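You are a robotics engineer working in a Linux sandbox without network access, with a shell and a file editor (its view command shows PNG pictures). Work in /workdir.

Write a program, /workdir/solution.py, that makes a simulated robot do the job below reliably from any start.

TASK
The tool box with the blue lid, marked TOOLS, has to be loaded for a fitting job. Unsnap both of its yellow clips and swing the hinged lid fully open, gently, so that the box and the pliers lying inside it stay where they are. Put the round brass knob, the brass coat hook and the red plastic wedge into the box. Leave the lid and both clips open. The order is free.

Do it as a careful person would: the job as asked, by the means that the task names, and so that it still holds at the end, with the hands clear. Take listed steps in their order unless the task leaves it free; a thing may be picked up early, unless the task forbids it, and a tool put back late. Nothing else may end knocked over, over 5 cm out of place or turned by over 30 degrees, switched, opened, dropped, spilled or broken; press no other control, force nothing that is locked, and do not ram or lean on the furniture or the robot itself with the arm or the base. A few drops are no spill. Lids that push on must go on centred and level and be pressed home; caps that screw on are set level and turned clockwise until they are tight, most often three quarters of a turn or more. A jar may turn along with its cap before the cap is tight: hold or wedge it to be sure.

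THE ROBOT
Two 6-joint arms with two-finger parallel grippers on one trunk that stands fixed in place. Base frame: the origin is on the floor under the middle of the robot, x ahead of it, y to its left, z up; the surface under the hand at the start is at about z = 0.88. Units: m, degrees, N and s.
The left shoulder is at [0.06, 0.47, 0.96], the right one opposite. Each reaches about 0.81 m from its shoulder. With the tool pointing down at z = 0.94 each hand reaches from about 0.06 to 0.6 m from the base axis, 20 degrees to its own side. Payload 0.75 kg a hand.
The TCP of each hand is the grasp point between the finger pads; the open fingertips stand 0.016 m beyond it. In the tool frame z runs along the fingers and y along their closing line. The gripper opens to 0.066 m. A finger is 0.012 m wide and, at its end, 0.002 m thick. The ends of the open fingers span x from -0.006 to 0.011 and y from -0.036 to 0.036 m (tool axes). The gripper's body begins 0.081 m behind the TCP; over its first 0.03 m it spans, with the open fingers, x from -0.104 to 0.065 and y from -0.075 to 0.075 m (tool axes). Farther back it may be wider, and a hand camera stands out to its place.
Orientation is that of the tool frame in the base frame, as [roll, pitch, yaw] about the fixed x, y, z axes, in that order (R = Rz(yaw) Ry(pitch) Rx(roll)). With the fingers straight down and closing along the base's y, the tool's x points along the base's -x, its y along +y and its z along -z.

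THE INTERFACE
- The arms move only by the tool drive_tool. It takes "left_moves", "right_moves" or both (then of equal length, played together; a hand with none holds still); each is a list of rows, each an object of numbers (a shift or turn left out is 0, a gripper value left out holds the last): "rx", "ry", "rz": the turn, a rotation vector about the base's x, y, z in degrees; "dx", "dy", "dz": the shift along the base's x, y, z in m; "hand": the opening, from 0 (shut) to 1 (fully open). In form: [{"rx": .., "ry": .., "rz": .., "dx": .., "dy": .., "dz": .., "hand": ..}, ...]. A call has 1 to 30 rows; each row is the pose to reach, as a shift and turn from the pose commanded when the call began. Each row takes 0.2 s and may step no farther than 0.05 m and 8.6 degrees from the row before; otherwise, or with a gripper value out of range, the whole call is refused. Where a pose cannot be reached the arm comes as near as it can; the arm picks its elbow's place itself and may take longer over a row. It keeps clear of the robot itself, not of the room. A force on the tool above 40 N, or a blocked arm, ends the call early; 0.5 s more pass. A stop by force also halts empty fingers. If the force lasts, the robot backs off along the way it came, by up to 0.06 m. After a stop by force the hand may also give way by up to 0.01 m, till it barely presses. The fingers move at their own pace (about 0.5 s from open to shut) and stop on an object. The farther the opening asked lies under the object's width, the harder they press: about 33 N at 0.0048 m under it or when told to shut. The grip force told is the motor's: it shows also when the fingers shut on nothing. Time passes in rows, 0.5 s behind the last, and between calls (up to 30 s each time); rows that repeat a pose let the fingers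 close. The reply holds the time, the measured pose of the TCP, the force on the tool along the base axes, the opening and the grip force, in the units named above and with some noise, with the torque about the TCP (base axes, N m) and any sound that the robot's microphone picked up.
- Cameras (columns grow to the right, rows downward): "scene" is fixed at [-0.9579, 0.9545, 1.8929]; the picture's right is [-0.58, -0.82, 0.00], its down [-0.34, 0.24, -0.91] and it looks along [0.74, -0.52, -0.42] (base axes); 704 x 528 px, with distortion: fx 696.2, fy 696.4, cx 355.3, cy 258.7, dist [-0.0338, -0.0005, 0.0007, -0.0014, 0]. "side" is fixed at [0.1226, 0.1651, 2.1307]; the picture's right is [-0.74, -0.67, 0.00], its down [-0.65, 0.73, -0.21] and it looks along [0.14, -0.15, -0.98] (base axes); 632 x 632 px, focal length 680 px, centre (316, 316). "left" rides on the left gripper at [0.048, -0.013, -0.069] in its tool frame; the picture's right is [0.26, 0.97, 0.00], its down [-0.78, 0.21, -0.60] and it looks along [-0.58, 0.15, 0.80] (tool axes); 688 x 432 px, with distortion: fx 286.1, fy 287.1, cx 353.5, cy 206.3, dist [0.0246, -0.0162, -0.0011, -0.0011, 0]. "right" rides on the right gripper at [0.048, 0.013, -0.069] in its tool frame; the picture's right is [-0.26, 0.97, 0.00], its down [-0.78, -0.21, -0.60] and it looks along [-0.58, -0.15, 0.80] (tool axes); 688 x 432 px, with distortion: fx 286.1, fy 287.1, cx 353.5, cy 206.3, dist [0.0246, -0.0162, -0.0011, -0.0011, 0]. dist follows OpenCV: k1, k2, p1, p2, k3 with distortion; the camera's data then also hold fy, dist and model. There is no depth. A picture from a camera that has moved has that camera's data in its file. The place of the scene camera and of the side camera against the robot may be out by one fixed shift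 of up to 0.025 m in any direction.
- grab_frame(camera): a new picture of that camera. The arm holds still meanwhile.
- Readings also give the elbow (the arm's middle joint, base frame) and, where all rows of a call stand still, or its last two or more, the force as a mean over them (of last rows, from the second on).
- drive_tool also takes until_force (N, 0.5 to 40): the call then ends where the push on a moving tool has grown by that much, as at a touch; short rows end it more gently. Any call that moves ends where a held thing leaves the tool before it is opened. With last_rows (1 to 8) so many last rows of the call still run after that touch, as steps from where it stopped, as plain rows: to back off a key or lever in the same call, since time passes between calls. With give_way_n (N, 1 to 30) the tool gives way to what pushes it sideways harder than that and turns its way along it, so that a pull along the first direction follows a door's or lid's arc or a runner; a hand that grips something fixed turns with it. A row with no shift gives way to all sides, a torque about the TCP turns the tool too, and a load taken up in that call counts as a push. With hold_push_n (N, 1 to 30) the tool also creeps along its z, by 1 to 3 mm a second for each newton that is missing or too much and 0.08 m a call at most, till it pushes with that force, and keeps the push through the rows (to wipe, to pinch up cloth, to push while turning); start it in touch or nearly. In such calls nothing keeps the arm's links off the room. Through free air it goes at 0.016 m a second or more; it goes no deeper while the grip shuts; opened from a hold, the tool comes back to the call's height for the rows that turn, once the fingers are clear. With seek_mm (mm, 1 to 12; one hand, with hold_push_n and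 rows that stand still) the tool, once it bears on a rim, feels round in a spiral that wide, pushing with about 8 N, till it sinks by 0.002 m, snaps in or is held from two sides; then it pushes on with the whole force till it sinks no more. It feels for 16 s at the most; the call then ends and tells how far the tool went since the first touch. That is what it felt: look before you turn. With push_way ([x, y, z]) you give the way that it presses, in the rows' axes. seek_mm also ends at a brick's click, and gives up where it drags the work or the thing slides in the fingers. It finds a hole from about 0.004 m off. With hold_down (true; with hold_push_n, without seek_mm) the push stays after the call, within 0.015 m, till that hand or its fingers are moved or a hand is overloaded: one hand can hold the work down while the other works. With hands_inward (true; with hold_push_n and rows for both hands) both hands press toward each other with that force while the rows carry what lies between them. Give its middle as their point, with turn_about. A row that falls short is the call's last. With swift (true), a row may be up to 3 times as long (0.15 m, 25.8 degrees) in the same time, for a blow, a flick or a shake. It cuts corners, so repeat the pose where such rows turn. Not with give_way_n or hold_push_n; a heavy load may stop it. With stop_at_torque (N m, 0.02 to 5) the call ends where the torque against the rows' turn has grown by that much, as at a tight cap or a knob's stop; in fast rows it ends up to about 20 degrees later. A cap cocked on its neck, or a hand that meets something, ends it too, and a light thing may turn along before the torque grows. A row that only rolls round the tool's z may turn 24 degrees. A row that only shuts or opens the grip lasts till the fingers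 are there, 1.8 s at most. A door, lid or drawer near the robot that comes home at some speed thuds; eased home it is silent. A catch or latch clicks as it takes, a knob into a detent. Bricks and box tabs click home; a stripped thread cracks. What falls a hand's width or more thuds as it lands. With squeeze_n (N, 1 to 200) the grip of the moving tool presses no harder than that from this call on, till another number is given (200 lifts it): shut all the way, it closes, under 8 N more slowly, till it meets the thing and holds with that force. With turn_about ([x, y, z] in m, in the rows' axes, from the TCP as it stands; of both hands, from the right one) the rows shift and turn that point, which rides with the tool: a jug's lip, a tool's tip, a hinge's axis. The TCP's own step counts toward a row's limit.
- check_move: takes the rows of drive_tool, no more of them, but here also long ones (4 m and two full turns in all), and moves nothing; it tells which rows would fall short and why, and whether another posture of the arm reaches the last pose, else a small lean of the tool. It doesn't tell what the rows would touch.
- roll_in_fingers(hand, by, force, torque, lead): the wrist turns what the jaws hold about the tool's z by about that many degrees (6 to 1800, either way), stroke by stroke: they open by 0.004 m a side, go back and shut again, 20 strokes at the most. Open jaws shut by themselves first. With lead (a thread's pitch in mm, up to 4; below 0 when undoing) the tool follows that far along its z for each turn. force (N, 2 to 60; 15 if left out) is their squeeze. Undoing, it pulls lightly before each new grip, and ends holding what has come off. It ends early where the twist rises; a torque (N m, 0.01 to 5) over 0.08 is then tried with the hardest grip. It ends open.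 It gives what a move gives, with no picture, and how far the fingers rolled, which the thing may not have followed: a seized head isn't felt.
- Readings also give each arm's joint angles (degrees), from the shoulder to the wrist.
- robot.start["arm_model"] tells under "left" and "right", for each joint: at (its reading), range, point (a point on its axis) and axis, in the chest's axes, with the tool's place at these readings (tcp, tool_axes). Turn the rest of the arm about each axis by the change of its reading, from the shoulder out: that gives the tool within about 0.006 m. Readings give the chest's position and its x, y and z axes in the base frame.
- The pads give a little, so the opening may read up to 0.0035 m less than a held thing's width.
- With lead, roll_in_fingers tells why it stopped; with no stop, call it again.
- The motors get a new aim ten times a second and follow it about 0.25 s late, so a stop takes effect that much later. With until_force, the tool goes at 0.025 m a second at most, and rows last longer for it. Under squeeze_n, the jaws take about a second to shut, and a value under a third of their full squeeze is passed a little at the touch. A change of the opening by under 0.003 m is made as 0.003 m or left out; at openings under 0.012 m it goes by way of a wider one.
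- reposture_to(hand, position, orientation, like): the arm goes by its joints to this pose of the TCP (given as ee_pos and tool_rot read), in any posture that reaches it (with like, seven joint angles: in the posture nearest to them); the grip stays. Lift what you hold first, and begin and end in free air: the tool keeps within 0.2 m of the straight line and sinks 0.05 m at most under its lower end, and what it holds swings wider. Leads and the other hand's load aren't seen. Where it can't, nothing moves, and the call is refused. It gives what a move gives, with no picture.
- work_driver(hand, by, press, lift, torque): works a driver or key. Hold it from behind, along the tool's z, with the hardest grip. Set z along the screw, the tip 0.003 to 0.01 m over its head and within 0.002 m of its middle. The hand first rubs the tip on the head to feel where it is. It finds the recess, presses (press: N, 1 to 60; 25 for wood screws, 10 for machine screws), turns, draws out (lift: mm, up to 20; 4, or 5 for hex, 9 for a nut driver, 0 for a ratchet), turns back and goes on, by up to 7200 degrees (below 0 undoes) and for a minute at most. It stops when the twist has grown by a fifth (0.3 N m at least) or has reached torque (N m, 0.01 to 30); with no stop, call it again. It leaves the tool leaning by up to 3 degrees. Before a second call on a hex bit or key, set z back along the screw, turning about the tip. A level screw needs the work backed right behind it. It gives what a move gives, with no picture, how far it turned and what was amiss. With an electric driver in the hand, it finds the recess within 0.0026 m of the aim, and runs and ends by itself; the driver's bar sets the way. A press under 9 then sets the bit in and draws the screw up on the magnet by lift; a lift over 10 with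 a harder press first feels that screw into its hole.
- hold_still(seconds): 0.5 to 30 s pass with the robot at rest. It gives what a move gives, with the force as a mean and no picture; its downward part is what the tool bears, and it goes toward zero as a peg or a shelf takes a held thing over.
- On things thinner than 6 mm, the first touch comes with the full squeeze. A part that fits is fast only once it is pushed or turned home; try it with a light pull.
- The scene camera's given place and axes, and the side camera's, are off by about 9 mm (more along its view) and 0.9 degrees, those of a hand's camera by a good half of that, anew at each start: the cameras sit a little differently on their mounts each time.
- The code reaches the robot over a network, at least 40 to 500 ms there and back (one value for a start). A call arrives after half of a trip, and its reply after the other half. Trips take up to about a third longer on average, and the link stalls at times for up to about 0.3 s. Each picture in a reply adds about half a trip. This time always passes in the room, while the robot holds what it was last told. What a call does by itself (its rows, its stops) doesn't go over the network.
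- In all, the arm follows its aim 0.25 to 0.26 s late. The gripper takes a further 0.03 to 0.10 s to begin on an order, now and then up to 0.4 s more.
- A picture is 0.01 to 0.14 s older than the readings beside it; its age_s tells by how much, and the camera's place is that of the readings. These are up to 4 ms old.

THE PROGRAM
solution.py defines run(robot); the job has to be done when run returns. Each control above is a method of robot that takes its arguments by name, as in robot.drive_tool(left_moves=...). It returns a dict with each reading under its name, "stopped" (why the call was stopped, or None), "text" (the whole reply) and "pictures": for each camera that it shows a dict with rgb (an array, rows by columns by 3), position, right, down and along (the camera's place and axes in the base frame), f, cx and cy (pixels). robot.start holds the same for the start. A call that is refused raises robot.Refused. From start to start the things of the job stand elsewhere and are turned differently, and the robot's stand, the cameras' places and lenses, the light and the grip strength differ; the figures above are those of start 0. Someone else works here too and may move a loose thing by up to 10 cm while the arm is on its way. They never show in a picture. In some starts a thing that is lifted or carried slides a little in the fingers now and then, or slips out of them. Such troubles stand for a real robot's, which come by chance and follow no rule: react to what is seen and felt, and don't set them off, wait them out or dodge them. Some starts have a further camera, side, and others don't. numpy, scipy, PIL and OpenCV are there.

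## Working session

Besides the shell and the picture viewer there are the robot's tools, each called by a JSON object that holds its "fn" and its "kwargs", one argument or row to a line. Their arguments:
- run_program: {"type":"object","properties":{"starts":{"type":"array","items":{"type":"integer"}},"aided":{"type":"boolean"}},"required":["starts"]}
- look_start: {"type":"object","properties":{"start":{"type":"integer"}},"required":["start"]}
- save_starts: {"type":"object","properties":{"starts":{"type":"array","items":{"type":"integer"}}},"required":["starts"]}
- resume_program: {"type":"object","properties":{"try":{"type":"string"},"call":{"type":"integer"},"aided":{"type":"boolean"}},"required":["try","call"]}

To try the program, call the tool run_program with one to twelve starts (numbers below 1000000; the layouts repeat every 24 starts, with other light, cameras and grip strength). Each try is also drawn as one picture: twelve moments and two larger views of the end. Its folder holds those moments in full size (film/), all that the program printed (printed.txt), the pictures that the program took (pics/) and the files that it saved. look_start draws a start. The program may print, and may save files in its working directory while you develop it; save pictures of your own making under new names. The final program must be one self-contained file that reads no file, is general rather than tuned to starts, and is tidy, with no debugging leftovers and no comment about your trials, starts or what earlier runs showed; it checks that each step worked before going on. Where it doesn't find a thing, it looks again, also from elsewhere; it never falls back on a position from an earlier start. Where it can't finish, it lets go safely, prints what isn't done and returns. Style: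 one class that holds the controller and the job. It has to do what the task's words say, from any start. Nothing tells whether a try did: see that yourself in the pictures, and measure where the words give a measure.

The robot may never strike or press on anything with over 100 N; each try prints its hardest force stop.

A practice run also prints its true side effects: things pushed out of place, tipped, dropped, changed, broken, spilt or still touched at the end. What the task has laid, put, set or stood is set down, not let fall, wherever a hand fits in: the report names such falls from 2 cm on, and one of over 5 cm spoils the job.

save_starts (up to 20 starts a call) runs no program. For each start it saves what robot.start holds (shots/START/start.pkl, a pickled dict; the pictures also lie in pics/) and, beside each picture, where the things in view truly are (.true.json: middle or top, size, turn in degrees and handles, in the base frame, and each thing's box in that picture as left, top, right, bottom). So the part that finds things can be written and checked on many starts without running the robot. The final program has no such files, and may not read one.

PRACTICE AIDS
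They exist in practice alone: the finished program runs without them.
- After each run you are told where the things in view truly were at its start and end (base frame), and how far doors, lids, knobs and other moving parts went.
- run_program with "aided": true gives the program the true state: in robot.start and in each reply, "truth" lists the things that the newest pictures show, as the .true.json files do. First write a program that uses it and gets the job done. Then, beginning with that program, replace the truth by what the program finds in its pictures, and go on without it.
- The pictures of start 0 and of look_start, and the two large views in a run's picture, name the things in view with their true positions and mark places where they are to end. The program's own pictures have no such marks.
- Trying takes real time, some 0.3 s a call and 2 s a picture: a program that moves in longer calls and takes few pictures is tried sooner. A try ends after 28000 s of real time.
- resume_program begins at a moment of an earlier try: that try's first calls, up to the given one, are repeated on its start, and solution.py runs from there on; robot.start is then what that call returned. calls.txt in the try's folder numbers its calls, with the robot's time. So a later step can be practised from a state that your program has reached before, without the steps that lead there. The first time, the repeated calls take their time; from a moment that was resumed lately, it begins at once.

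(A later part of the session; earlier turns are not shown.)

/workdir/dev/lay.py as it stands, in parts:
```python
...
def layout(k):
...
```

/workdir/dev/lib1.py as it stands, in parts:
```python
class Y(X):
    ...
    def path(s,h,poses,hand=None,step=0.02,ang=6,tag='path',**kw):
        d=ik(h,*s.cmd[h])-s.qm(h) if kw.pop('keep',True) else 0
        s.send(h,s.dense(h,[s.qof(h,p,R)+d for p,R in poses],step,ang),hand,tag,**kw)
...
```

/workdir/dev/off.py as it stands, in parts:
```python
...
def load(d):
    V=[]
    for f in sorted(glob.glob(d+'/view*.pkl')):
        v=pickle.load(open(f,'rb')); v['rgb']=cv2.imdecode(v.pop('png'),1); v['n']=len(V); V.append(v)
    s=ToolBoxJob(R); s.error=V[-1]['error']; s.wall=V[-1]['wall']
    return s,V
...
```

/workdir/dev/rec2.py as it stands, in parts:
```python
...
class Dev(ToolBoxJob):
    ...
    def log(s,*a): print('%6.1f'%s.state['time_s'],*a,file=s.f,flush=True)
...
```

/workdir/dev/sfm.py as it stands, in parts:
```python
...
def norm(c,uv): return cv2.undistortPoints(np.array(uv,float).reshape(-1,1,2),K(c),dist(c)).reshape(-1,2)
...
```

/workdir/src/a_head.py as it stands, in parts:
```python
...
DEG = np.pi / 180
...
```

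```bash
cd /workdir && cat dev/rec2.py dev/lay.py dev/lg.py dev/off.py dev/ed.py dev/q6.py; ls runs | tail -30; df -h /workdir | tail -1
```

```text
import pickle,time,traceback
np.set_printoptions(precision=4, suppress=True, linewidth=200)
NM={'wedge':'levelling wedge','coat hook':'coat hook','knob':'cabinet knob','pliers':'pliers'}
class Dev(ToolBoxJob):
    def __init__(s,robot):
        ToolBoxJob.__init__(s,robot); s.nv=0; s.tags=['']; s.truth={}; s.note(robot.start); s.f=open('log.txt','w'); s.report=None; s.calls=0
    def log(s,*a): print('%6.1f'%s.state['time_s'],*a,file=s.f,flush=True)
    def note(s,r):
        for t in r.get('truth',[]):
            o=s.truth.get(t['name']); s.truth[t['name']]=t
            if o and hasattr(s,'f') and t['name'] in(*NM.values(),'tool box','parts cup','screw cup') and np.linalg.norm(np.subtract(o['centre'],t['centre']))>0.006: s.log('MOVED',t['name'],o['centre'],t['centre'],'tilt',t.get('tilt'))
    def view(s,hand,picture=None):
        if picture is None:
            r=s.robot.grab_frame(camera=hand); s.note(r); picture=r['pictures'][hand]
        v=ToolBoxJob.view(s,hand,picture)
        d={k:x for k,x in v.items() if k in('hand','motors','lens','opening','mount','mount axes')}
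        d.update(png=cv2.imencode('.png',v['rgb'])[1],tag=s.tags[-1],truth={k:t for k,t in s.truth.items() if 'drawer' not in k},error=s.error,wall=s.wall,box=s.box,lid=s.lid,clips=dict(s.clips),time=s.state['time_s'],cups=s.cups,found=dict(s.found),white=s.white)
        pickle.dump(d,open(f'view{s.nv:03d}.pkl','wb'))
        if s.nv>19: s.log('      view',s.nv,hand[0])
        s.nv+=1
        return v
    def drive(s,paths,opening=None,**o):
        try: ToolBoxJob.drive(s,paths,opening,**o)
        finally:
            extra=[x for x in s.state['text'].split('\n') if x and not x.startswith(('left','right','chest','time'))]
            for h in paths:
                if s.nv>19:
                    p=s.pose(h)[0]; w=s.forward(h,s.target[h]-s.trim[h])[0]
                    s.log('      mv',h[0],s.tags[-1],p,'err',((p-w)*1000).round(1),'F',s.state[h+'_force'],'w',s.width(h),'q',(s.posture(h)/DEG).round().astype(int).tolist(),extra or '')
    def state_line(s):
        out=[]; T=s.truth
        def df(a,n): t=T[n]; d=np.array(a)-[*t['centre'][:2],(t['yaw']+90*(n=='tool box'))*DEG]; return np.r_[d[:2]*1000,(d[2]/DEG+180)%360-180].round(0).astype(int).tolist()
        if s.box is not None: out+=['box',s.box.round(3),df(s.box,'tool box') if 'tool box' in T else '']
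        out+=['ang',[round(a/DEG) for a in(s.clips[1],s.clips[-1],s.lid)],[T['tool box '+n]['now'] for n in('left latch','right latch','lid') if 'tool box '+n in T]]
        for n,(r,p) in s.found.items(): out+=[n[:4],r,p[:2].round(3),df(p,NM[n]) if NM[n] in T else '']
        return ' '.join(map(str,out))
def wrap(name):
    f=getattr(ToolBoxJob,name)
    def g(s,*a,**k):
        s.tags.append(name); t=time.process_time(); lab=[x for x in a if isinstance(x,(str,int))]
        try: r=f(s,*a,**k)
        except Exception as e: s.log(name,lab,'RAISED',repr(e)); s.tags.pop(); raise
        s.tags.pop()
        if isinstance(r,dict) and 'price' in r:
            if 'hold' in r: s.log(name,lab,'price %.2f'%r['price'],r['hold']['hand'],'hold %.2f tilt %d w %.3f'%(r['hold']['price'],round(r['hold']['tilt']/DEG),r['hold']['width']),(s.report[:2],(s.report[2:]/DEG).round()) if name=='landing' else r['end'],'%.1fs'%(time.process_time()-t))
        elif name in('track','recognise','find_box','calibrate'): s.log('  ',name,lab,r if name!='recognise' else len(r),str(s.report[:2] if name=='calibrate' else s.report).replace('np.float32','').replace('np.float64',''),s.state_line() if name=='track' else '')
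        else: s.log(name,lab,r if isinstance(r,(bool,np.bool_)) else '',s.state_line())
        return r
    setattr(Dev,name,g)
for n in 'calibrate get_bearings find_box recognise track locate inspect_clip inspect_lid open_clip open_lid landing shifting take shift put_in let_go stow'.split(): wrap(n)
def run(robot):
    s=Dev(robot)
    try: s.run()
    except Exception: print(traceback.format_exc()[-700:])
    s.log('END',s.state_line())
from p1 import *
import json
def layout(k):
    T={}
    for f in glob.glob(f'/workdir/shots/{k}/pics/*.true.json')+glob.glob(f'/workdir/shots/{k}/*.true.json'):
        j=json.load(open(f)); j=j if isinstance(j,list) else j.get('things',j)
        for t in j: T[t['name']]=t
    s=ToolBoxJob(R); s.box=tp(T,'tool box'); s.wall=0.625 if k%24 in(10,19) else 0.575; s.clips={1:CLIP_OPEN,-1:CLIP_OPEN}
    s.lid=min(100*DEG,90*DEG+np.arcsin(np.clip((s.wall-s.lid_frame(0)[0][0]-0.016)/0.229,-1,1)))
    s.cups=[np.array(T[n]['centre'][:2]) for n in('parts cup','screw cup') if n in T]
    s.found={n:(0,tp(T,tn)) for n,tn in NM.items() if tn in T}; s.found['pliers']=(0,s.box+[0.003,0,-90*DEG])
    return s,T
if __name__=='__main__':
  for k in map(int,sys.argv[1:]):
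    s,T=layout(k); print(k,'box',s.box[:2])
    for n in('wedge','coat hook','knob'):
      for it in range(3):
        t=time.time(); P=[(s.landing(n,s.holds(h,n)),getattr(s,'report',0)) for h in HANDS]; p,r=min(P,key=lambda p:p[0]['price'])
        if p['price']>2.5:
            q=s.shifting(n)
            print('   SHIFT',n,s.found[n][1],round(float(p['price']),2),'->',round(float(q['price']),2),*((q['hold']['hand'],q['hold']['width'],round(q['hold']['tilt']/DEG),round(q['hold']['price'],2),q['end']-s.found[n][1]) if 'end' in q else ()),round(time.time()-t,1))
            if q['price']<p['price']: s.found[n]=(0,q['end']); continue
        if 'hold' not in p: break
        hd=p['hold']
        print('  ',n[:4],hd['hand'][0],'%.2f hold %.2f tilt %d'%(p['price'],hd['price'],round(hd['tilt']/DEG)),(r[:2]*1000).round(),(r[2:]/DEG).round(),round(time.time()-t,1))
        Rr=p['axes'][0]@hd['axes'].T; c=p['tcps'][0]-Rr@hd['tcp']; s.found[n]=(0,np.r_[c[:2],np.arctan2(Rr[1,0],Rr[0,0])]); break
import sys,re
f=open(sys.argv[1]+'/log.txt').read().split('\n'); t0=float(sys.argv[2]) if len(sys.argv)>2 else 0; t1=float(sys.argv[3]) if len(sys.argv)>3 else 1e9
mv=len(sys.argv)>4
for l in f:
    m=re.match(r'\s*([\d.]+) +(.*)',l)
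    if not m or not t0<=float(m[1])<=t1: continue
    s=m[2]
    if s.startswith(('view','calibrate')) or (s.startswith('mv') and not mv): continue
    n=re.search(r"\['(....)",s)
    if ' box [' in s:
        head,rest=s.split(' box [',1)
        if n and n[1] in('wedg','coat','knob','plie'):
            k=re.search(n[1]+r' \d \[.*?\] (\[.*?\])?',rest); s=head+' '+(k[0] if k else '')
        else: s=head+' ['+re.split(' (?:wedg|coat|knob|plie)',rest)[0]
    print(m[1],re.sub(r' +',' ',s).replace('array','').replace('[ ','['))
import sys,pickle,glob,importlib.util,numpy as np,cv2
sys.path.insert(0,'/workdir/dev'); from mont import mont
np.set_printoptions(precision=4,suppress=True,linewidth=170)
src=''.join(open(f).read() for f in sorted(glob.glob('/workdir/src/*.py'))); exec(compile(src,'core','exec'))
class R: start=pickle.load(open('/workdir/shots/0/start.pkl','rb'))
def load(d):
    V=[]
    for f in sorted(glob.glob(d+'/view*.pkl')):
        v=pickle.load(open(f,'rb')); v['rgb']=cv2.imdecode(v.pop('png'),1); v['n']=len(V); V.append(v)
    s=ToolBoxJob(R); s.error=V[-1]['error']; s.wall=V[-1]['wall']
    return s,V
def pj(s,v,P):
    t,C=s.camera(v); Q=(np.array(P,float)-t)@C@v['lens'].T; return Q[...,:2]/Q[...,2:]
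def rect(s,v,o,u,w,n,m):
    P=o+np.arange(n)[None,:,None]*u+np.arange(m)[:,None,None]*w
    return cv2.remap(v['rgb'],pj(s,v,P).astype('f'),None,cv2.INTER_CUBIC)
def sub(f,a,b):
    f='/workdir/src/'+f if '/' not in f else f
    t=open(f).read(); assert t.count(a)==1,(f,a,t.count(a)); open(f,'w').write(t.replace(a,b))
import sys; sys.path.insert(0,'/workdir/dev')
from off import *
ims=[]
for a in sys.argv[1:]:
    d,tag,k=a.split(':'); s,V=load('runs/'+d); v=V[int(k)] if not tag else [v for v in V if v['tag']==tag][int(k)]
    s.box=v['box']; s.found=v['found']; s.lid=v['lid']; s.clips=v['clips']; im=v['rgb'].copy(); im=(255*(im/255.)**0.7).astype('u1')
    for n,(r,p) in s.found.items():
        m=s.silhouette(v,s.thing_parts(n,r,p)); cv2.drawContours(im,cv2.findContours(m,cv2.RETR_LIST,cv2.CHAIN_APPROX_NONE)[0],-1,(0,255,0),1)
    cv2.putText(im,f"{d} {v['n']} {v['tag']} {v['time']}",(5,15),0,0.5,(255,255,0)); ims.append(im)
if len(ims)%2: ims.append(ims[0]*0)
cv2.imwrite('dev/m1.png',np.vstack([np.hstack(ims[i:i+2]) for i in range(0,len(ims),2)])[...,::-1])
004_start4
005_start4
006_start4
007_start4
008_start10
009_start4
010_start10
010_start8
011_start20
011_start34
011_start37
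012_start1
012_start4
013_start1
013_start4
014_start1
014_start4
015_start10
015_start13
015_start2
015_start5
016_start1
017_start0
017_start12
017_start16
017_start17
017_start19
017_start3
017_start7
017_start9
/dev/vda        252G  3.1G   79G   4% /
```

```bash
cd /workdir && cat dev/p1.py | head -20; ls runs/017_start0 | head -20; ls runs/017_start0/film | head -20; python3 dev/lg.py runs/017_start0 200 900 | cut -c1-220 | head -60
```

```text
from off import *
import time
DS=['runs/009_start4','runs/010_start8','runs/010_start10','runs/011_start20','runs/011_start34','runs/011_start37']
NM={'wedge':'levelling wedge','coat hook':'coat hook','knob':'cabinet knob'}
def tp(T,n): return np.r_[T[n]['centre'][:2],(T[n]['yaw']+90*(n=='tool box'))*DEG]
def df(a,b): d=np.array(a)-b; return np.r_[d[:2]*1000,(d[2]/DEG+180)%360-180].round(1)
if __name__=='__main__':
  for d in DS:
    s,V=load(d); S=V[:20]; T=V[19]['truth']; t=time.time(); s.balance(S); ok=s.find_box(S); print(d,s.white,ok,np.round(s.report,2),df(s.box,tp(T,'tool box')),round(time.time()-t,1))
    t=time.time(); s.find_cups(S); print(' cups',[(c-T[n]['centre'][:2]).round(3) for c,n in zip(s.cups,('parts cup','screw cup'))],round(time.time()-t,1))
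    for col in('red','brass'):
        t=time.time(); M=s.evidence(S,col,s.screens())
        for spot in s.peaks(M,BENCH+0.008,0.04,5):
            m=[x for x in M if s.tally([x],[KNOB[1]+[*spot,BENCH]])[1]>10]
            print('  ',col,spot,len(m),end=' ')
            for n in THINGS:
                if THINGS[n][0]==col:
                    F=s.fit_thing(m,n,spot); v,r,p=max(F,key=lambda f:f[0]); print(n,[int(f[0]) for f in F],round(s.agreement(m,s.thing_parts(n,r,p)),2),df(p,tp(T,NM[n])),end=' ')
            print(round(time.time()-t,1))
calls.txt
film
film.png
log.txt
matches.pk
pics
printed.txt
solution.py
view000.pkl
view001.pkl
view002.pkl
view003.pkl
view004.pkl
view005.pkl
view006.pkl
view007.pkl
view008.pkl
view009.pkl
view010.pkl
view011.pkl
00_0s.png
01_25s.png
02_56s.png
03_77s.png
04_104s.png
05_135s.png
06_175s.png
07_223s.png
08_277s.png
09_330s.png
10_411s.png
11_495s.png
200.8 recognise ['wedge'] 0 ('wedge', 1, (0.13), (0.5)) 
202.2 recognise ['wedge'] 0 ('wedge', 1, (0.13), (0.5)) 
207.1 recognise ['wedge'] 0 ('wedge', 1, (0.13), (0.5)) 
213.1 recognise ['wedge'] 0 ('wedge', 1, (0.13), (0.5)) 
214.4 recognise ['wedge'] 0 ('wedge', 1, (0.13), (0.5)) 
216.8 recognise ['wedge'] 0 ('wedge', 1, (0.13), (0.5)) 
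222.6 recognise ['wedge'] 0 ('wedge', 1, (0.13), (0.5)) 
224.3 recognise ['wedge'] 0 ('wedge', 1, (0.13), (0.5)) 
228.2 recognise ['wedge'] 0 ('wedge', 1, (0.13), (0.5)) 
230.0 recognise ['wedge'] 0 ('wedge', 1, (0.13), (0.5)) 
234.1 MOVED levelling wedge [0.175, -0.191, 0.03] [0.176, -0.197, 0.001] tilt 172
234.1 recognise ['wedge'] 0 ('wedge', 1, (0.13), (0.5)) 
235.8 recognise ['wedge'] 0 ('wedge', 1, (0.13), (0.5)) 
239.3 recognise ['wedge'] 0 ('wedge', 1, (0.13), (0.5)) 
241.1 recognise ['wedge'] 0 ('wedge', 1, (0.13), (0.5)) 
241.1 locate ['wedge'] RAISED RuntimeError('the wedge was not found')
241.1 stow ['wedge'] RAISED RuntimeError('the wedge was not found')
243.6 let_go [] [0.402 0.118 0.016] [-8, 7, 1] ang [89, 90, 96] [90.0, 90.0, 100.0]
247.2 recognise ['wedge'] 0 ('wedge', 1, (0.13), (0.5)) 
248.8 recognise ['wedge'] 0 ('wedge', 1, (0.13), (0.5)) 
250.7 recognise ['wedge'] 1 ('wedge', 0, (0.83), (0.25)) 
252.3 recognise ['wedge'] 0 ('wedge', 0, (0.83), (0.25)) 
256.2 recognise ['wedge'] 0 ('wedge', 0, (0.83), (0.25)) 
262.1 recognise ['wedge'] 0 ('wedge', 0, (0.83), (0.25)) 
267.9 recognise ['wedge'] 0 ('wedge', 0, (0.83), (0.25)) 
272.1 recognise ['wedge'] 0 ('wedge', 0, (0.83), (0.25)) 
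280.0 recognise ['wedge'] 0 ('wedge', 0, (0.83), (0.25)) 
281.7 recognise ['wedge'] 0 ('wedge', 0, (0.83), (0.25)) 
286.6 recognise ['wedge'] 0 ('wedge', 0, (0.83), (0.25)) 
288.3 recognise ['wedge'] 1 ('wedge', 0, (0.0), (0.0)) 
291.3 recognise ['wedge'] 0 ('wedge', 0, (0.0), (0.0)) 
296.0 recognise ['wedge'] 0 ('wedge', 0, (0.0), (0.0)) 
298.0 recognise ['wedge'] 0 ('wedge', 0, (0.0), (0.0)) 
303.1 recognise ['wedge'] 0 ('wedge', 0, (0.0), (0.0)) 
304.9 recognise ['wedge'] 0 ('wedge', 0, (0.0), (0.0)) 
309.2 recognise ['wedge'] 0 ('wedge', 0, (0.0), (0.0)) 
311.9 recognise ['wedge'] 0 ('wedge', 0, (0.0), (0.0)) 
314.1 recognise ['wedge'] 0 ('wedge', 0, (0.0), (0.0)) 
315.6 recognise ['wedge'] 0 ('wedge', 0, (0.0), (0.0)) 
317.6 recognise ['wedge'] 0 ('wedge', 0, (0.0), (0.0)) 
319.3 recognise ['wedge'] 0 ('wedge', 0, (0.0), (0.0)) 
319.3 locate ['wedge'] RAISED RuntimeError('the wedge was not found')
319.3 stow ['wedge'] RAISED RuntimeError('the wedge was not found')
321.9 let_go [] [0.402 0.118 0.016] [-8, 7, 1] ang [89, 90, 96] [90.0, 90.0, 100.0]
327.7 recognise ['wedge'] 0 ('wedge', 0, (0.0), (0.0)) 
329.6 recognise ['wedge'] 0 ('wedge', 0, (0.0), (0.0)) 
332.0 recognise ['wedge'] 0 ('wedge', 0, (0.0), (0.0)) 
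334.5 recognise ['wedge'] 0 ('wedge', 0, (0.0), (0.0)) 
341.1 recognise ['wedge'] 0 ('wedge', 0, (0.0), (0.0)) 
347.3 recognise ['wedge'] 0 ('wedge', 0, (0.0), (0.0)) 
350.8 recognise ['wedge'] 0 ('wedge', 0, (0.0), (0.0)) 
359.0 recognise ['wedge'] 0 ('wedge', 0, (0.0), (0.0)) 
360.5 recognise ['wedge'] 0 ('wedge', 0, (0.0), (0.0)) 
365.1 recognise ['wedge'] 0 ('wedge', 0, (0.0), (0.0)) 
366.8 recognise ['wedge'] 0 ('wedge', 0, (0.0), (0.0)) 
370.4 recognise ['wedge'] 0 ('wedge', 0, (0.0), (0.0)) 
372.2 recognise ['wedge'] 1 ('wedge', 0, (0.0), (0.0)) 
373.9 recognise ['wedge'] 1 ('wedge', 0, (0.0), (0.0)) 
375.6 recognise ['wedge'] 0 ('wedge', 0, (0.0), (0.0)) 
380.3 recognise ['wedge'] 0 ('wedge', 0, (0.0), (0.0)) 
```

View /workdir/start0/pics/000_side.png

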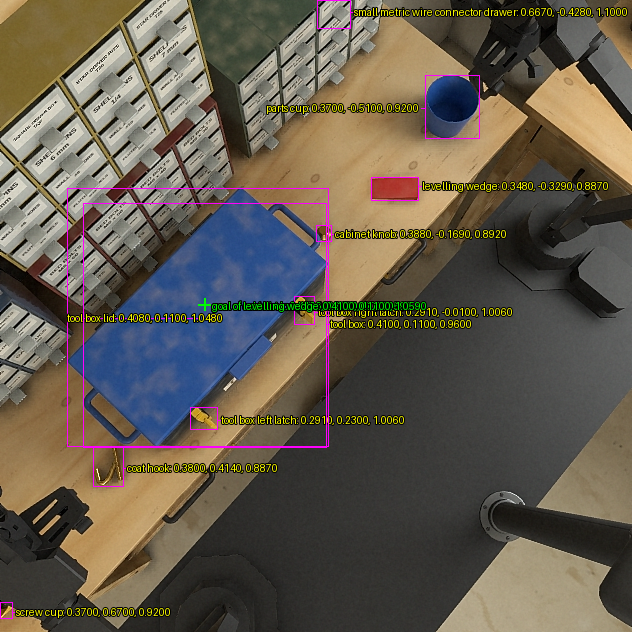

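```bash
cd /workdir && cat > dev/lays.py <<'E'
from lay import *
for k in range(24):
    s,T=layout(k); print(k,'box',s.box.round(3),'wall',s.wall,'lid',round(s.lid/DEG),*[(n[:4],(p[:2]-s.box[:2]).round(3).tolist(),round(p[2]/DEG)) for n,(r,p) in s.found.items() if n!='pliers'],'cups',[c.round(2).tolist() for c in s.cups], 'pl', T.get('pliers',{}).get('centre'))
E
OMP_NUM_THREADS=1 python3 dev/lays.py; python3 - <<'E'
import pickle
s=pickle.load(open('/workdir/shots/0/start.pkl','rb'))
for j in range(7): print({k:(v[j] if k in('at','range','point','axis') else '') for k,v in s['arm_model']['left'].items()})
E
```

```text
0 box [0.41 0.11 0.  ] wall 0.575 lid 100 ('wedg', [-0.062, -0.439], 41) ('coat', [-0.03, 0.304], -33) ('knob', [-0.022, -0.279], -65) cups [[0.37, -0.51], [0.37, 0.67]] pl None
1 box [ 0.41  -0.059  0.   ] wall 0.575 lid 100 ('wedg', [-0.037, -0.457], 119) ('coat', [-0.102, 0.297], -34) ('knob', [-0.028, -0.284], -174) cups [[0.37, -0.66], [0.37, 0.5]] pl None
2 box [ 0.41  -0.123  0.   ] wall 0.575 lid 100 ('wedg', [0.104, -0.43], -16) ('coat', [-0.01, 0.437], 138) ('knob', [0.021, -0.285], -166) cups [[0.37, -0.61], [0.37, 0.44]] pl None
3 box [0.371 0.05  0.   ] wall 0.575 lid 100 ('wedg', [0.165, -0.416], 155) ('coat', [0.073, 0.326], -96) ('knob', [-0.093, -0.308], 71) cups [[0.37, -0.51], [0.33, 0.61]] pl None
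4 box [0.41  0.073 0.   ] wall 0.575 lid 100 ('wedg', [0.033, -0.41], 179) ('coat', [-0.079, 0.287], -178) ('knob', [-0.052, -0.333], 35) cups [[0.37, -0.56], [0.37, 0.63]] pl None
5 box [ 0.41  -0.127  0.   ] wall 0.575 lid 100 ('wedg', [0.137, -0.354], -84) ('coat', [-0.135, 0.34], 83) ('knob', [-0.123, -0.288], 50) cups [[0.37, -0.61], [0.37, 0.43]] pl None
6 box [ 0.41  -0.057  0.   ] wall 0.575 lid 100 ('wedg', [0.04, -0.374], 102) ('coat', [-0.083, 0.34], 98) ('knob', [-0.06, -0.31], 28) cups [[0.37, -0.56], [0.37, 0.5]] pl None
7 box [0.41  0.094 0.   ] wall 0.575 lid 100 ('wedg', [-0.039, -0.398], 13) ('coat', [-0.107, 0.312], 174) ('knob', [0.03, -0.309], -141) cups [[0.37, -0.51], [0.37, 0.65]] pl None
8 box [ 0.351 -0.05   0.   ] wall 0.575 lid 100 ('wedg', [0.109, -0.35], 56) ('coat', [-0.024, 0.376], 19) ('knob', [-0.069, -0.303], 7) cups [[0.37, -0.61], [0.31, 0.51]] pl None
9 box [0.372 0.05  0.   ] wall 0.575 lid 100 ('wedg', [0.079, -0.32], -52) ('coat', [0.033, 0.359], -62) ('knob', [-0.037, -0.344], 89) cups [[0.37, -0.51], [0.33, 0.61]] pl None
10 box [ 0.505 -0.2    0.   ] wall 0.625 lid 90 ('wedg', [0.087, -0.409], 78) ('coat', [-0.154, 0.311], 25) ('knob', [-0.064, -0.334], -91) cups [[0.42, -0.76], [0.46, 0.36]] pl None
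11 box [ 0.41  -0.099  0.   ] wall 0.575 lid 100 ('wedg', [-0.072, -0.406], 7) ('coat', [-0.087, 0.349], 140) ('knob', [-0.129, -0.279], -134) cups [[0.37, -0.61], [0.37, 0.46]] pl None
12 box [ 0.41  -0.124  0.   ] wall 0.575 lid 100 ('wedg', [-0.014, -0.362], 26) ('coat', [0.012, 0.425], 81) ('knob', [-0.1, -0.28], -6) cups [[0.37, -0.61], [0.37, 0.44]] pl None
13 box [0.41  0.087 0.   ] wall 0.575 lid 100 ('wedg', [0.074, -0.299], -2) ('coat', [-0.119, 0.307], 178) ('knob', [-0.013, -0.301], -38) cups [[0.37, -0.51], [0.37, 0.65]] pl None
14 box [ 0.41  -0.061  0.   ] wall 0.575 lid 100 ('wedg', [0.016, -0.33], 136) ('coat', [0.006, 0.424], 57) ('knob', [-0.083, -0.287], 36) cups [[0.37, -0.56], [0.37, 0.5]] pl None
15 box [0.41  0.089 0.   ] wall 0.575 lid 100 ('wedg', [-0.018, -0.411], 162) ('coat', [-0.106, 0.327], 167) ('knob', [-0.01, -0.278], -77) cups [[0.37, -0.51], [0.37, 0.65]] pl None
16 box [ 0.41  -0.138  0.   ] wall 0.575 lid 100 ('wedg', [0.126, -0.433], -173) ('coat', [0.042, 0.374], -51) ('knob', [-0.142, -0.258], -60) cups [[0.37, -0.61], [0.37, 0.42]] pl None
17 box [ 0.41  -0.044  0.   ] wall 0.575 lid 100 ('wedg', [0.105, -0.432], -25) ('coat', [-0.109, 0.408], 77) ('knob', [-0.144, -0.23], 96) cups [[0.37, -0.56], [0.37, 0.52]] pl None
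18 box [ 0.41  -0.088  0.   ] wall 0.575 lid 100 ('wedg', [-0.085, -0.402], 114) ('coat', [-0.09, 0.395], 55) ('knob', [-0.085, -0.285], -68) cups [[0.37, -0.61], [0.37, 0.47]] pl None
19 box [ 0.46  -0.123  0.   ] wall 0.625 lid 100 ('wedg', [0.027, -0.344], -132) ('coat', [-0.009, 0.288], -173) ('knob', [-0.11, -0.278], -140) cups [[0.42, -0.61], [0.42, 0.44]] pl None
20 box [ 0.41  -0.082  0.   ] wall 0.575 lid 100 ('wedg', [0.037, -0.311], 111) ('coat', [-0.014, 0.291], 168) ('knob', [-0.062, -0.393], -146) cups [[0.37, -0.71], [0.37, 0.48]] pl None
21 box [0.41  0.097 0.   ] wall 0.575 lid 100 ('wedg', [0.139, -0.392], -10) ('coat', [-0.047, 0.296], 177) ('knob', [0.0, -0.323], 78) cups [[0.37, -0.51], [0.37, 0.66]] pl None
22 box [0.41  0.072 0.   ] wall 0.575 lid 100 ('wedg', [0.12, -0.462], -28) ('coat', [-0.039, 0.332], -90) ('knob', [-0.032, -0.364], 148) cups [[0.37, -0.56], [0.37, 0.63]] pl None
23 box [0.41  0.083 0.   ] wall 0.575 lid 100 ('wedg', [0.045, -0.454], 87) ('coat', [-0.097, 0.331], 87) ('knob', [-0.084, -0.306], 89) cups [[0.37, -0.51], [0.37, 0.64]] pl None
{'at': 0.08, 'range': [-175.0, 175.0], 'point': [0.06, 0.47, -0.0481], 'axis': [0.0, 0.0, -1.0], 'slides': '', 'tcp': '', 'tool_axes': ''}
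{'at': -19.25, 'range': [-104.0, 70.0], 'point': [0.06, 0.47, 0.0], 'axis': [0.0013, 1.0, 0.0], 'slides': '', 'tcp': '', 'tool_axes': ''}
{'at': 0.0, 'range': [0.0, 0.0], 'point': [0.06, 0.47, 0.0], 'axis': [0.0, 0.0, 0.0], 'slides': '', 'tcp': '', 'tool_axes': ''}
{'at': 90.8, 'range': [2.0, 178.0], 'point': [0.0173, 0.4701, 0.3029], 'axis': [0.0013, 1.0, 0.0], 'slides': '', 'tcp': '', 'tool_axes': ''}
{'at': -0.01, 'range': [-175.0, 175.0], 'point': [0.2071, 0.4698, 0.3661], 'axis': [-0.9486, 0.0013, -0.3164], 'slides': '', 'tcp': '', 'tool_axes': ''}
{'at': 108.92, 'range': [-105.0, 126.0], 'point': [0.3019, 0.4697, 0.3978], 'axis': [0.0012, 1.0, 0.0002], 'slides': '', 'tcp': '', 'tool_axes': ''}
{'at': 0.12, 'range': [-175.0, 175.0], 'point': [0.3011, 0.4697, 0.293], 'axis': [0.0083, -0.0002, 1.0], 'slides': '', 'tcp': '', 'tool_axes': ''}
```

```bash
cd /workdir && for k in 0 16 19 12; do echo == $k; python3 dev/lg.py runs/017_start$k 0 9000 | grep -E "landing|shift|put_in|MOVED|RAISED" | cut -c1-170 | awk '!s[$2 $3 $4 $5]++' | head -24; done
```

```text
== 0
143.3 landing ['wedge'] price 102.35 right hold 0.08 tilt -10 w 0.042 (([0.0497, -0.099 ]), ([-281., -2., -17., 23.])) 3.0s
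143.3 landing ['wedge'] price 2.27 left hold 1.38 tilt -50 w 0.042 (([-0.0015, -0.131 ]), ([-89., 7., -1., 3.])) 2.5s
143.3 landing ['wedge'] price 102.31 right hold 0.07 tilt -10 w 0.042 (([0.0488, -0.0949]), ([-277., -3., -16., 12.])) 3.4s
143.3 shifting ['wedge'] price 3.40 right hold 0.08 tilt -10 w 0.042 [0.248 -0.1488 -0.1396] 6.7s
171.9 shift ['wedge'] wedg 0 [0.248 -0.15 ] [-100, 179, -48]
173.4 MOVED levelling wedge [0.348, -0.329, 0.887] [0.177, -0.186, 0.032] tilt 131
234.1 MOVED levelling wedge [0.175, -0.191, 0.03] [0.176, -0.197, 0.001] tilt 172
241.1 locate ['wedge'] RAISED RuntimeError('the wedge was not found')
241.1 stow ['wedge'] RAISED RuntimeError('the wedge was not found')
406.3 landing ['knob'] price 0.44 right hold 0.19 tilt -30 w 0.018 (([0.0512, -0.0696]), ([-308., 3., -11., 14.])) 2.3s
436.9 MOVED cabinet knob [0.388, -0.169, 0.892] [0.467, 0.039, 0.897] tilt 0
436.9 put_in ['knob'] False knob 0 [0.46 0.047] [-7, 8, 69]
449.6 landing ['coat hook'] price 0.21 left hold 0.14 tilt 15 w 0.045 (([-0.0006, 0.1209]), ([-88., -0., -0., 10.])) 3.4s
492.0 MOVED coat hook [0.38, 0.414, 0.887] [0.407, 0.245, 0.892] tilt 0
492.0 put_in ['coat hook'] True coat 0 [0.396 0.251] [-11, 6, 1]
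== 16
142.1 landing ['coat hook'] price 102.54 left hold 0.12 tilt -20 w 0.045 (([0.0408, 0.1051]), ([29., -1., -13., 19.])) 3.3s
142.1 shifting ['coat hook'] price 1.87 left hold 0.02 tilt 0 w 0.045 [0.254 0.2431 4.5335] 7.4s
171.7 shift ['coat hook'] coat 0 [0.254 0.242] [-198, 6, -50]
173.5 MOVED coat hook [0.452, 0.236, 0.887] [0.253, 0.091, 0.023] tilt 90
273.2 locate ['coat hook'] RAISED RuntimeError('the coat hook was not found')
273.2 stow ['coat hook'] RAISED RuntimeError('the coat hook was not found')
536.4 landing ['wedge'] price 1.45 right hold 0.47 tilt 5 w 0.042 (([-0.0269, -0.1249]), ([-316., 7., -4., 36.])) 5.2s
536.4 shifting ['wedge'] price 5.75 right hold 0.76 tilt 40 w 0.000 [0.4273 -0.4945 3.2594] 5.3s
561.7 shift ['wedge'] wedg 0 [0.429 -0.492] [-107, 79, 1]
564.2 MOVED tool [0.411, -0.138, 0.96] [0.408, -0.131, 0.96] tilt 0
564.2 MOVED levelling wedge [0.536, -0.571, 0.887] [0.425, -0.494, 0.887] tilt 0
564.2 landing ['wedge'] price 1.13 right hold 0.20 tilt -10 w 0.042 (([0.0174, 0.1347]), ([-214., -1., -16., 29.])) 4.2s
603.5 MOVED levelling wedge [0.425, -0.494, 0.887] [0.441, -0.006, 0.892] tilt 0
603.5 MOVED pliers [0.403, -0.139, 0.893] [0.401, -0.132, 0.893] tilt 1
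603.5 put_in ['wedge'] True wedg 0 [0.442 0.001] [1, 7, 1]
607.4 landing ['knob'] price 0.22 right hold 0.11 tilt 15 w 0.018 (([0.0024, -0.1261]), ([82., 1., -4., 8.])) 2.8s
644.6 MOVED cabinet knob [0.268, -0.396, 0.892] [0.414, -0.266, 0.897] tilt 0
644.6 put_in ['knob'] True knob 0 [0.42 -0.259] [6, 7, 82]
== 19
154.1 landing ['coat hook'] price 104.50 left hold 1.25 tilt -50 w 0.045 (([0.0545, 0.0998]), ([-36., 22., 12., 5.])) 2.0s
154.1 shifting ['coat hook'] price 104.98 left hold 0.14 tilt 25 w 0.000 [0.493 0.2383 3.2856] 3.3s
205.3 shift ['coat hook'] coat 0 [0.492 0.238] [41, 73, 2]
206.8 MOVED coat hook [0.451, 0.165, 0.887] [0.493, 0.247, 0.887] tilt 0
246.4 MOVED coat hook [0.493, 0.247, 0.887] [0.52, 0.29, 0.887] tilt 0
255.3 stow ['coat hook'] RAISED RuntimeError('the coat hook could not be set down in it')
303.3 MOVED coat hook [0.52, 0.29, 0.887] [0.495, 0.245, 0.887] tilt 0
356.4 MOVED coat hook [0.495, 0.245, 0.887] [0.522, 0.289, 0.887] tilt 0
447.8 MOVED coat hook [0.522, 0.289, 0.887] [0.498, 0.246, 0.887] tilt 0
484.0 MOVED coat hook [0.498, 0.246, 0.887] [0.473, 0.203, 0.887] tilt 0
522.4 MOVED coat hook [0.473, 0.203, 0.887] [0.331, 0.201, 0.887] tilt 0
567.3 MOVED coat hook [0.331, 0.201, 0.887] [0.459, 0.006, 0.892] tilt 0
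567.3 put_in ['coat hook'] False coat 0 [0.458 0.009] [-1, 3, 3]
580.8 landing ['wedge'] price 1.11 right hold 0.07 tilt 5 w 0.042 (([0.0333, -0.1308]), ([63., 2., -18., 15.])) 3.5s
621.9 MOVED levelling wedge [0.487, -0.467, 0.887] [0.502, -0.248, 0.892] tilt 0
621.9 put_in ['wedge'] True wedg 0 [0.498 -0.246] [-4, 2, 0]
624.9 landing ['knob'] price 0.35 right hold 0.11 tilt 15 w 0.018 (([-0.0203, -0.1215]), ([46., -5., -5., 23.])) 3.3s
658.4 MOVED cabinet knob [0.35, -0.401, 0.892] [0.441, -0.247, 0.897] tilt 0
658.4 put_in ['knob'] False knob 0 [0.437 -0.248] [-4, -1, 144]
== 12
142.0 landing ['coat hook'] price 1.71 left hold 0.02 tilt 0 w 0.045 (([0.0435, 0.107 ]), ([-119., 8., 20., 8.])) 2.9s
169.2 put_in ['coat hook'] RAISED RuntimeError('a move was stopped in row 1 (left hand): the force on the tool passed its limit at 40 N (the readings are from after the s
213.4 MOVED coat hook [0.422, 0.303, 0.887] [0.419, -0.002, 0.892] tilt 0
213.4 put_in ['coat hook'] False coat 0 [0.412 -0.008] [-7, -6, -3]
226.3 landing ['wedge'] price 1.02 right hold 0.10 tilt 15 w 0.042 (([-0.0292, -0.1316]), ([103., 0., 18., 35.])) 3.8s
257.0 MOVED levelling wedge [0.396, -0.486, 0.887] [0.366, -0.251, 0.892] tilt 0
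257.0 put_in ['wedge'] True wedg 0 [0.361 -0.256] [-5, -5, 0]
260.6 landing ['knob'] price 0.35 right hold 0.16 tilt -25 w 0.018 (([0.042 , -0.1111]), ([-52., -7., 1., 15.])) 2.9s
291.6 MOVED cabinet knob [0.31, -0.404, 0.892] [0.451, -0.241, 0.897] tilt 0
291.6 put_in ['knob'] True knob 0 [0.442 -0.241] [-9, 0, 22]
```

```bash
cd /workdir && python3 dev/lg.py runs/017_start16 515 565 1 | cut -c1-200 | tail -42; python3 - <<'E'
import sys; sys.path.insert(0,'/workdir/dev')
from off import *
s,V=load('runs/017_start16')
last=None
for v in V:
    t=v['truth'].get('tool box')
    if t and (last is None or t['centre']!=last): print(v['n'],v['time'],v['hand'],v['tag'],t['centre'],t['yaw']); last=t['centre']
E
```

```text
516.8 mv r locate [0.4304 -0.726 1.112 ] err [-2.2 1.2 2.1] F [-16.4, 11.5, -11.0] w 0.066 q [-35, 16, 59, 1, 99, -11] 
516.8 recognise ['coat hook'] 3 ('coat hook', 0, (0.0), (0.0)) 
520.1 mv r locate [0.2914 -0.7263 1.1184] err [1.3 -2.1 -0.8] F [12.5, -13.0, 6.8] w 0.066 q [-49, -2, 82, 2, 100, 9] 
520.1 recognise ['coat hook'] 1 ('knob', 1, (-0.62), (1.0)) 
523.1 mv r locate [0.3024 -0.4712 1.1579] err [1.4 -1.2 1.6] F [11.6, -0.8, 8.7] w 0.066 q [0, -19, 91, 0, 109, 0] 
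525.5 mv l locate [0.4565 0.5185 1.1155] err [-1.3 0.6 0.6] F [-16.7, -3.5, -10.9] w 0.066 q [9, 8, 70, -5, 101, -54] 
525.5 recognise ['coat hook'] 3 ('coat hook', 0, (0.0), (0.0)) 
528.6 mv l locate [0.2962 0.5181 1.1176] err [1.1 1.1 2.3] F [12.3, 1.8, 7.9] w 0.066 q [12, -20, 100, 0, 103, -23] 
528.6 recognise ['coat hook'] 3 ('coat hook', 0, (0.0), (0.0)) 
528.6 locate ['coat hook'] RAISED RuntimeError('the coat hook was not found')
528.6 stow ['coat hook'] RAISED RuntimeError('the coat hook was not found')
530.8 mv l let_go [0.2946 0.5185 1.1172] err [-0.5 1.4 1.9] F [11.0, 0.8, 8.7] w 0.066 q [12, -20, 100, 0, 103, -23] 
531.6 mv l let_go [0.2942 0.52 1.1174] err [-0.4 1.5 0.1] F [0.5, 1.7, -6.5] w 0.066 q [12, -20, 100, 0, 103, -23] 
532.4 mv l let_go [0.294 0.52 1.1179] err [-0.6 1.5 0.6] F [0.9, 1.0, -7.9] w 0.066 q [12, -21, 100, 0, 103, -23] 
532.4 let_go [] [0.411 -0.132 0.019] [0, 6, 1] ang [89, 90, 99] [90.0, 90.0, 100.0]
534.2 mv l locate [0.3011 0.4716 1.1573] err [0.1 1.6 1. ] F [-9.5, 0.7, -13.0] w 0.066 q [0, -19, 91, 0, 109, 0] 
536.4 mv r locate [0.4893 -0.5479 0.9884] err [-2.6 -0.4 2.6] F [2.1, 0.0, 7.1] w 0.066 q [-11, 2, 105, 2, 49, 27] 
536.4 recognise ['wedge'] 0 ('wedge', 0, (0.95), (0.9)) 
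536.4 locate ['wedge'] wedg 0 [0.549 -0.564] [13, 7, 0]
536.4 landing ['wedge'] price 1.45 right hold 0.47 tilt 5 w 0.042 (([-0.0269, -0.1249]), ([-316., 7., -4., 36.])) 5.2s
536.4 shifting ['wedge'] price 5.75 right hold 0.76 tilt 40 w 0.000 [0.4273 -0.4945 3.2594] 5.3s
548.8 mv r take [0.5229 -0.54 0.942 ] err [-2. -0.2 1.4] F [0.8, 1.5, 6.5] w 0.066 q [0, 8, 113, -41, 32, -116] 
549.6 mv r take [0.5228 -0.54 0.9415] err [-2.1 -0.1 0.9] F [-0.6, -0.6, 5.2] w 0.066 q [0, 8, 113, -41, 32, -116] 
550.4 mv r take [0.525 -0.5391 0.9412] err [0.1 0.7 0.6] F [2.8, 1.4, 6.8] w 0.066 q [0, 8, 113, -42, 31, -115] 
550.4 track ['right', 'wedge'] True ('wedge', 0, (0.99), (0.85)) [0.411 -0.132 0.019] [0, 6, 1] ang [89, 90, 99] [90.0, 90.0, 100.0]
551.7 mv r take [0.5254 -0.5389 0.9409] err [0.5 0.9 0.3] F [0.6, 0.3, 5.2] w 0.0 q [0, 8, 113, -43, 31, -115] 
553.5 mv r take [0.5457 -0.5556 0.9064] err [-1.1 0.1 0.3] F [-14.7, 1.1, 2.6] w 0.0 q [-3, 15, 111, -47, 26, -113] 
553.5 take ['wedge'] wedg 0 [0.546 -0.564] [10, 7, 0]
557.3 mv r shift [0.4296 -0.4834 0.9042] err [4.1 2.3 4.1] F [14.6, -0.1, 0.5] w 0.0 q [12, -3, 136, -62, 29, -85] 
559.1 mv r shift [0.4292 -0.4835 0.9046] err [3.7 2.2 4.5] F [-1.7, -2.0, -0.5] w 0.012 q [12, -3, 136, -62, 30, -85] 
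560.5 mv r shift [0.4005 -0.4704 0.9294] err [-0.8 -0.6 -5.1] F [15.4, -2.1, -9.3] w 0.012 q [16, -10, 138, -53, 37, -92] 
561.7 mv r shift [0.3993 -0.4711 0.9303] err [-2. -1.3 -4.3] F [14.3, 1.0, -6.1] w 0.066 q [16, -10, 138, -53, 38, -92] 
561.7 shift ['wedge'] wedg 0 [0.429 -0.492] [-107, 79, 1]
564.2 mv r locate [0.4257 -0.499 0.9976] err [-1.3 0.1 1.7] F [-14.3, 2.0, -4.9] w 0.066 q [-2, 1, 101, -4, 75, -99] 
564.2 MOVED tool [0.411, -0.138, 0.96] [0.408, -0.131, 0.96] tilt 0
564.2 MOVED levelling wedge [0.536, -0.571, 0.887] [0.425, -0.494, 0.887] tilt 0
564.2 recognise ['wedge'] 0 ('wedge', 0, (0.94), (1.0)) 
564.2 locate ['wedge'] wedg 0 [0.433 -0.487] [8, 7, 1]
564.2 landing ['wedge'] price 1.13 right hold 0.20 tilt -10 w 0.042 (([0.0174, 0.1347]), ([-214., -1., -16., 29.])) 4.2s
0 0.0 left get_bearings [0.41, -0.138, 0.96] -90.0
24 83.4 left inspect_clip [0.41, -0.139, 0.96] -90.0
26 111.1 right inspect_clip [0.411, -0.138, 0.96] -90.0
136 564.2 right locate [0.408, -0.131, 0.96] -91.0
```

```bash
cd /workdir && cat > dev/ff.py <<'E'
import re,glob,numpy as np,sys
R=[]
for f in sum([glob.glob(f'/workdir/runs/{p}*/log.txt') for p in sys.argv[1:]],[]):
    for l in open(f):
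        m=re.search(r'mv (.) (\S+) .* F \[(.*?)\] w .* q \[(.*?)\]',l)
        if m: R.append((np.linalg.norm(eval(m[3])),eval(m[4])[2],eval(m[4])[4],f[14:26],m[2]))
A=np.array([r[:3] for r in R])
for lo in range(15,100,5):
    k=(A[:,1]>=lo)&(A[:,1]<lo+5)
    if k.any(): print(lo,k.sum(),np.percentile(A[k,0],[50,90,100]).round(0))
for r in sorted(R)[::-1][:12]: print(r)
E
python3 dev/ff.py 014 015 017; python3 dev/lg.py runs/017_start12 158 215 1 | cut -c1-420 | head -30
```

```text
15 3 [13. 16. 16.]
20 1 [27. 27. 27.]
25 16 [21. 34. 35.]
30 23 [23. 34. 36.]
35 22 [29. 35. 37.]
40 22 [25. 34. 35.]
45 33 [23. 30. 34.]
50 53 [17. 29. 35.]
55 33 [23. 28. 30.]
60 76 [21. 26. 28.]
65 77 [21. 24. 27.]
70 117 [14. 22. 40.]
75 111 [15. 21. 24.]
80 97 [17. 20. 22.]
85 123 [12. 18. 20.]
90 250 [13. 16. 19.]
95 92 [ 9. 16. 19.]
(np.float64(39.66598038622013), 73, 37, '015_start10/', 'open_lid')
(np.float64(37.16100106294232), 36, 43, '017_start19/', 'take')
(np.float64(36.062445840513924), 30, 82, '015_start10/', 'take')
(np.float64(35.341335571820146), 35, 110, '017_start0/l', 'locate')
(np.float64(35.170726463921675), 28, 84, '015_start10/', 'take')
(np.float64(35.09145195058192), 44, 53, '015_start5/l', 'put_in')
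(np.float64(34.83231258472512), 29, 84, '015_start10/', 'take')
(np.float64(34.717574800092244), 52, 39, '017_start19/', 'put_in')
(np.float64(34.677658513803955), 36, 88, '015_start10/', 'locate')
(np.float64(34.61849216820398), 44, 96, '017_start17/', 'put_in')
(np.float64(34.50652112282547), 36, 81, '015_start2/l', 'put_in')
(np.float64(34.44560929929967), 31, 83, '017_start12/', 'put_in')
158.4 mv l take [0.4204 0.2908 0.8965] err [2. -0. 0.5] F [7.0, -3.5, 10.9] w 0.0459 q [-26, 15, 102, 0, 63, 73] 
158.4 take ['coat hook'] coat 0 [0.416 0.299] [-6, -2, 1]
160.0 mv l put_in [0.4199 0.291 0.9359] err [1.6 0.2 -5.1] F [0.2, 1.2, -10.6] w 0.0459 q [-26, 12, 98, 0, 70, 73] 
163.4 mv l put_in [0.3664 -0.016 1.1018] err [-2.1 1.1 -0.6] F [-4.8, 11.0, -4.8] w 0.0459 q [-64, 45, 15, 19, 102, 63] 
166.2 mv l put_in [0.4217 -0.0209 0.9469] err [-2.2 1. -12.9] F [10.3, -18.4, 6.1] w 0.0459 q [-59, 54, 27, 16, 89, 63] 
167.3 mv l put_in [0.434 -0.022 0.9272] err [-2.9 1.1 0.6] F [1.0, -2.3, 4.9] w 0.0459 q [-58, 54, 30, 16, 84, 63] 
168.1 mv l put_in [0.439 -0.0224 0.9223] err [2.1 0.7 -4.3] F [18.1, -29.2, 2.5] w 0.0459 q [-58, 54, 31, 17, 83, 61] 
169.2 mv l put_in [0.4364 -0.0236 0.9244] err [0. 0. 0.] F [-16.5, 26.1, -6.8] w 0.0459 q [-58, 54, 32, 17, 82, 61] ['stops so far: 1, the hardest at 40 N', 'stopped in row 1 (left hand): the force on the tool passed its limit at 40 N (the readings are from after the stop); the commanded pose is now the measured one']
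169.2 put_in ['coat hook'] RAISED RuntimeError('a move was stopped in row 1 (left hand): the force on the tool passed its limit at 40 N (the readings are from after the stop); the commanded pose is now the measured one')
171.2 mv l let_go [0.4105 -0.0229 0.9906] err [2.7 -0.8 -8.5] F [-6.5, 13.8, -5.6] w 0.0459 q [-60, 54, 18, 18, 96, 63] ['stops so far: 1, the hardest at 40 N']
175.7 mv l let_go [0.4205 0.2898 0.9367] err [2.2 -1. -4.3] F [16.2, -8.2, -1.0] w 0.0459 q [-27, 12, 98, 0, 70, 71] ['stops so far: 1, the hardest at 40 N']
177.7 mv l let_go [0.4193 0.2918 0.899 ] err [1. 1. 1.] F [2.7, -2.3, 6.8] w 0.0459 q [-26, 15, 103, 0, 63, 71] ['stops so far: 1, the hardest at 40 N']
178.7 mv l let_go [0.4193 0.292 0.8979] err [0.9 1.2 -0.1] F [-3.6, 1.7, 3.0] w 0.0577 q [-26, 15, 103, 0, 63, 71] ['stops so far: 1, the hardest at 40 N']
179.5 mv l let_go [0.4192 0.2922 0.8977] err [0.8 1.4 -0.3] F [2.6, -1.2, 4.9] w 0.0658 q [-26, 15, 103, 0, 63, 71] ['stops so far: 1, the hardest at 40 N']
180.9 mv l let_go [0.4211 0.2929 0.9322] err [1.9 0.5 -5.5] F [-0.5, -0.8, -9.2] w 0.0658 q [-26, 13, 98, 0, 69, 71] ['stops so far: 1, the hardest at 40 N']
181.7 mv l let_go [0.4212 0.2929 0.9327] err [2. 0.5 -5. ] F [-0.4, 0.3, -9.0] w 0.0658 q [-26, 13, 98, 0, 70, 71] ['stops so far: 1, the hardest at 40 N']
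181.7 let_go [] [0.399 -0.13 -0.003] [-12, -2, -1] ang [90, 91, 104] [90.0, 90.0, 97.0]
183.1 mv l locate [0.4234 0.3158 0.989 ] err [2.9 -0.5 -5.2] F [0.3, -1.1, -8.8] w 0.0658 q [-23, 6, 96, -1, 75, 99] ['stops so far: 1, the hardest at 40 N']
183.1 recognise ['coat hook'] 0 ('coat hook', 0, (0.82), (1.0)) 
183.1 locate ['coat hook'] coat 0 [0.418 0.3 ] [-4, -3, 0]
183.1 landing ['coat hook'] price 2.36 left hold 0.04 tilt -5 w 0.045 (([0.0161, 0.1163]), ([-48., -6., 11., 27.])) 3.1s
188.1 mv l take [0.423 0.2962 0.943 ] err [2.6 -0.2 1.7] F [3.4, -1.1, 6.4] w 0.0658 q [-23, 11, 99, -5, 69, 77] ['stops so far: 1, the hardest at 40 N']
188.9 mv l take [0.4231 0.2958 0.9422] err [2.7 -0.6 0.9] F [2.1, -0.8, 6.5] w 0.0658 q [-23, 11, 99, -5, 69, 77] ['stops so far: 1, the hardest at 40 N']
189.7 mv l take [0.4207 0.296 0.9387] err [0.3 -0.4 -2.6] F [13.6, -5.9, 1.4] w 0.0658 q [-23, 11, 100, -5, 68, 77] ['stops so far: 1, the hardest at 40 N']
190.6 mv l take [0.4197 0.2961 0.9384] err [-0.7 -0.4 -2.9] F [16.2, -7.7, 1.2] w 0.0658 q [-23, 11, 100, -5, 68, 77] ['stops so far: 1, the hardest at 40 N']
191.4 mv l take [0.4198 0.298 0.9404] err [-0.6 1.6 -0.9] F [8.9, -3.9, -4.6] w 0.0658 q [-23, 10, 100, -5, 68, 77] ['stops so far: 1, the hardest at 40 N']
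191.4 track ['left', 'coat hook'] True ('coat hook', 0, (0.8), (1.0)) [0.399 -0.13 -0.003] [-12, -2, -1] ang [90, 91, 104] [90.0, 90.0, 97.1]
192.9 mv l take [0.4198 0.2971 0.9195] err [0.4 2.2 5.1] F [4.4, -0.3, 8.3] w 0.0658 q [-23, 11, 103, -5, 63, 75] ['stops so far: 1, the hardest at 40 N']
193.8 mv l take [0.4194 0.2937 0.914 ] err [-0. -1.2 -0.4] F [-13.9, 6.2, -2.9] w 0.0658 q [-24, 12, 103, -5, 64, 75] ['stops so far: 1, the hardest at 40 N']
193.8 track ['left', 'coat hook'] True ('coat hook', 0, (0.79), (1.0)) [0.399 -0.13 -0.003] [-12, -2, -1] ang [90, 91, 104] [90.0, 90.0, 97.1]
```

```bash
cd /workdir && python3 dev/q6.py 017_start3:track:-1 017_start7:track:-1 017_start12:track:-1 017_start17:track:-1
```

```text
(no output)
```

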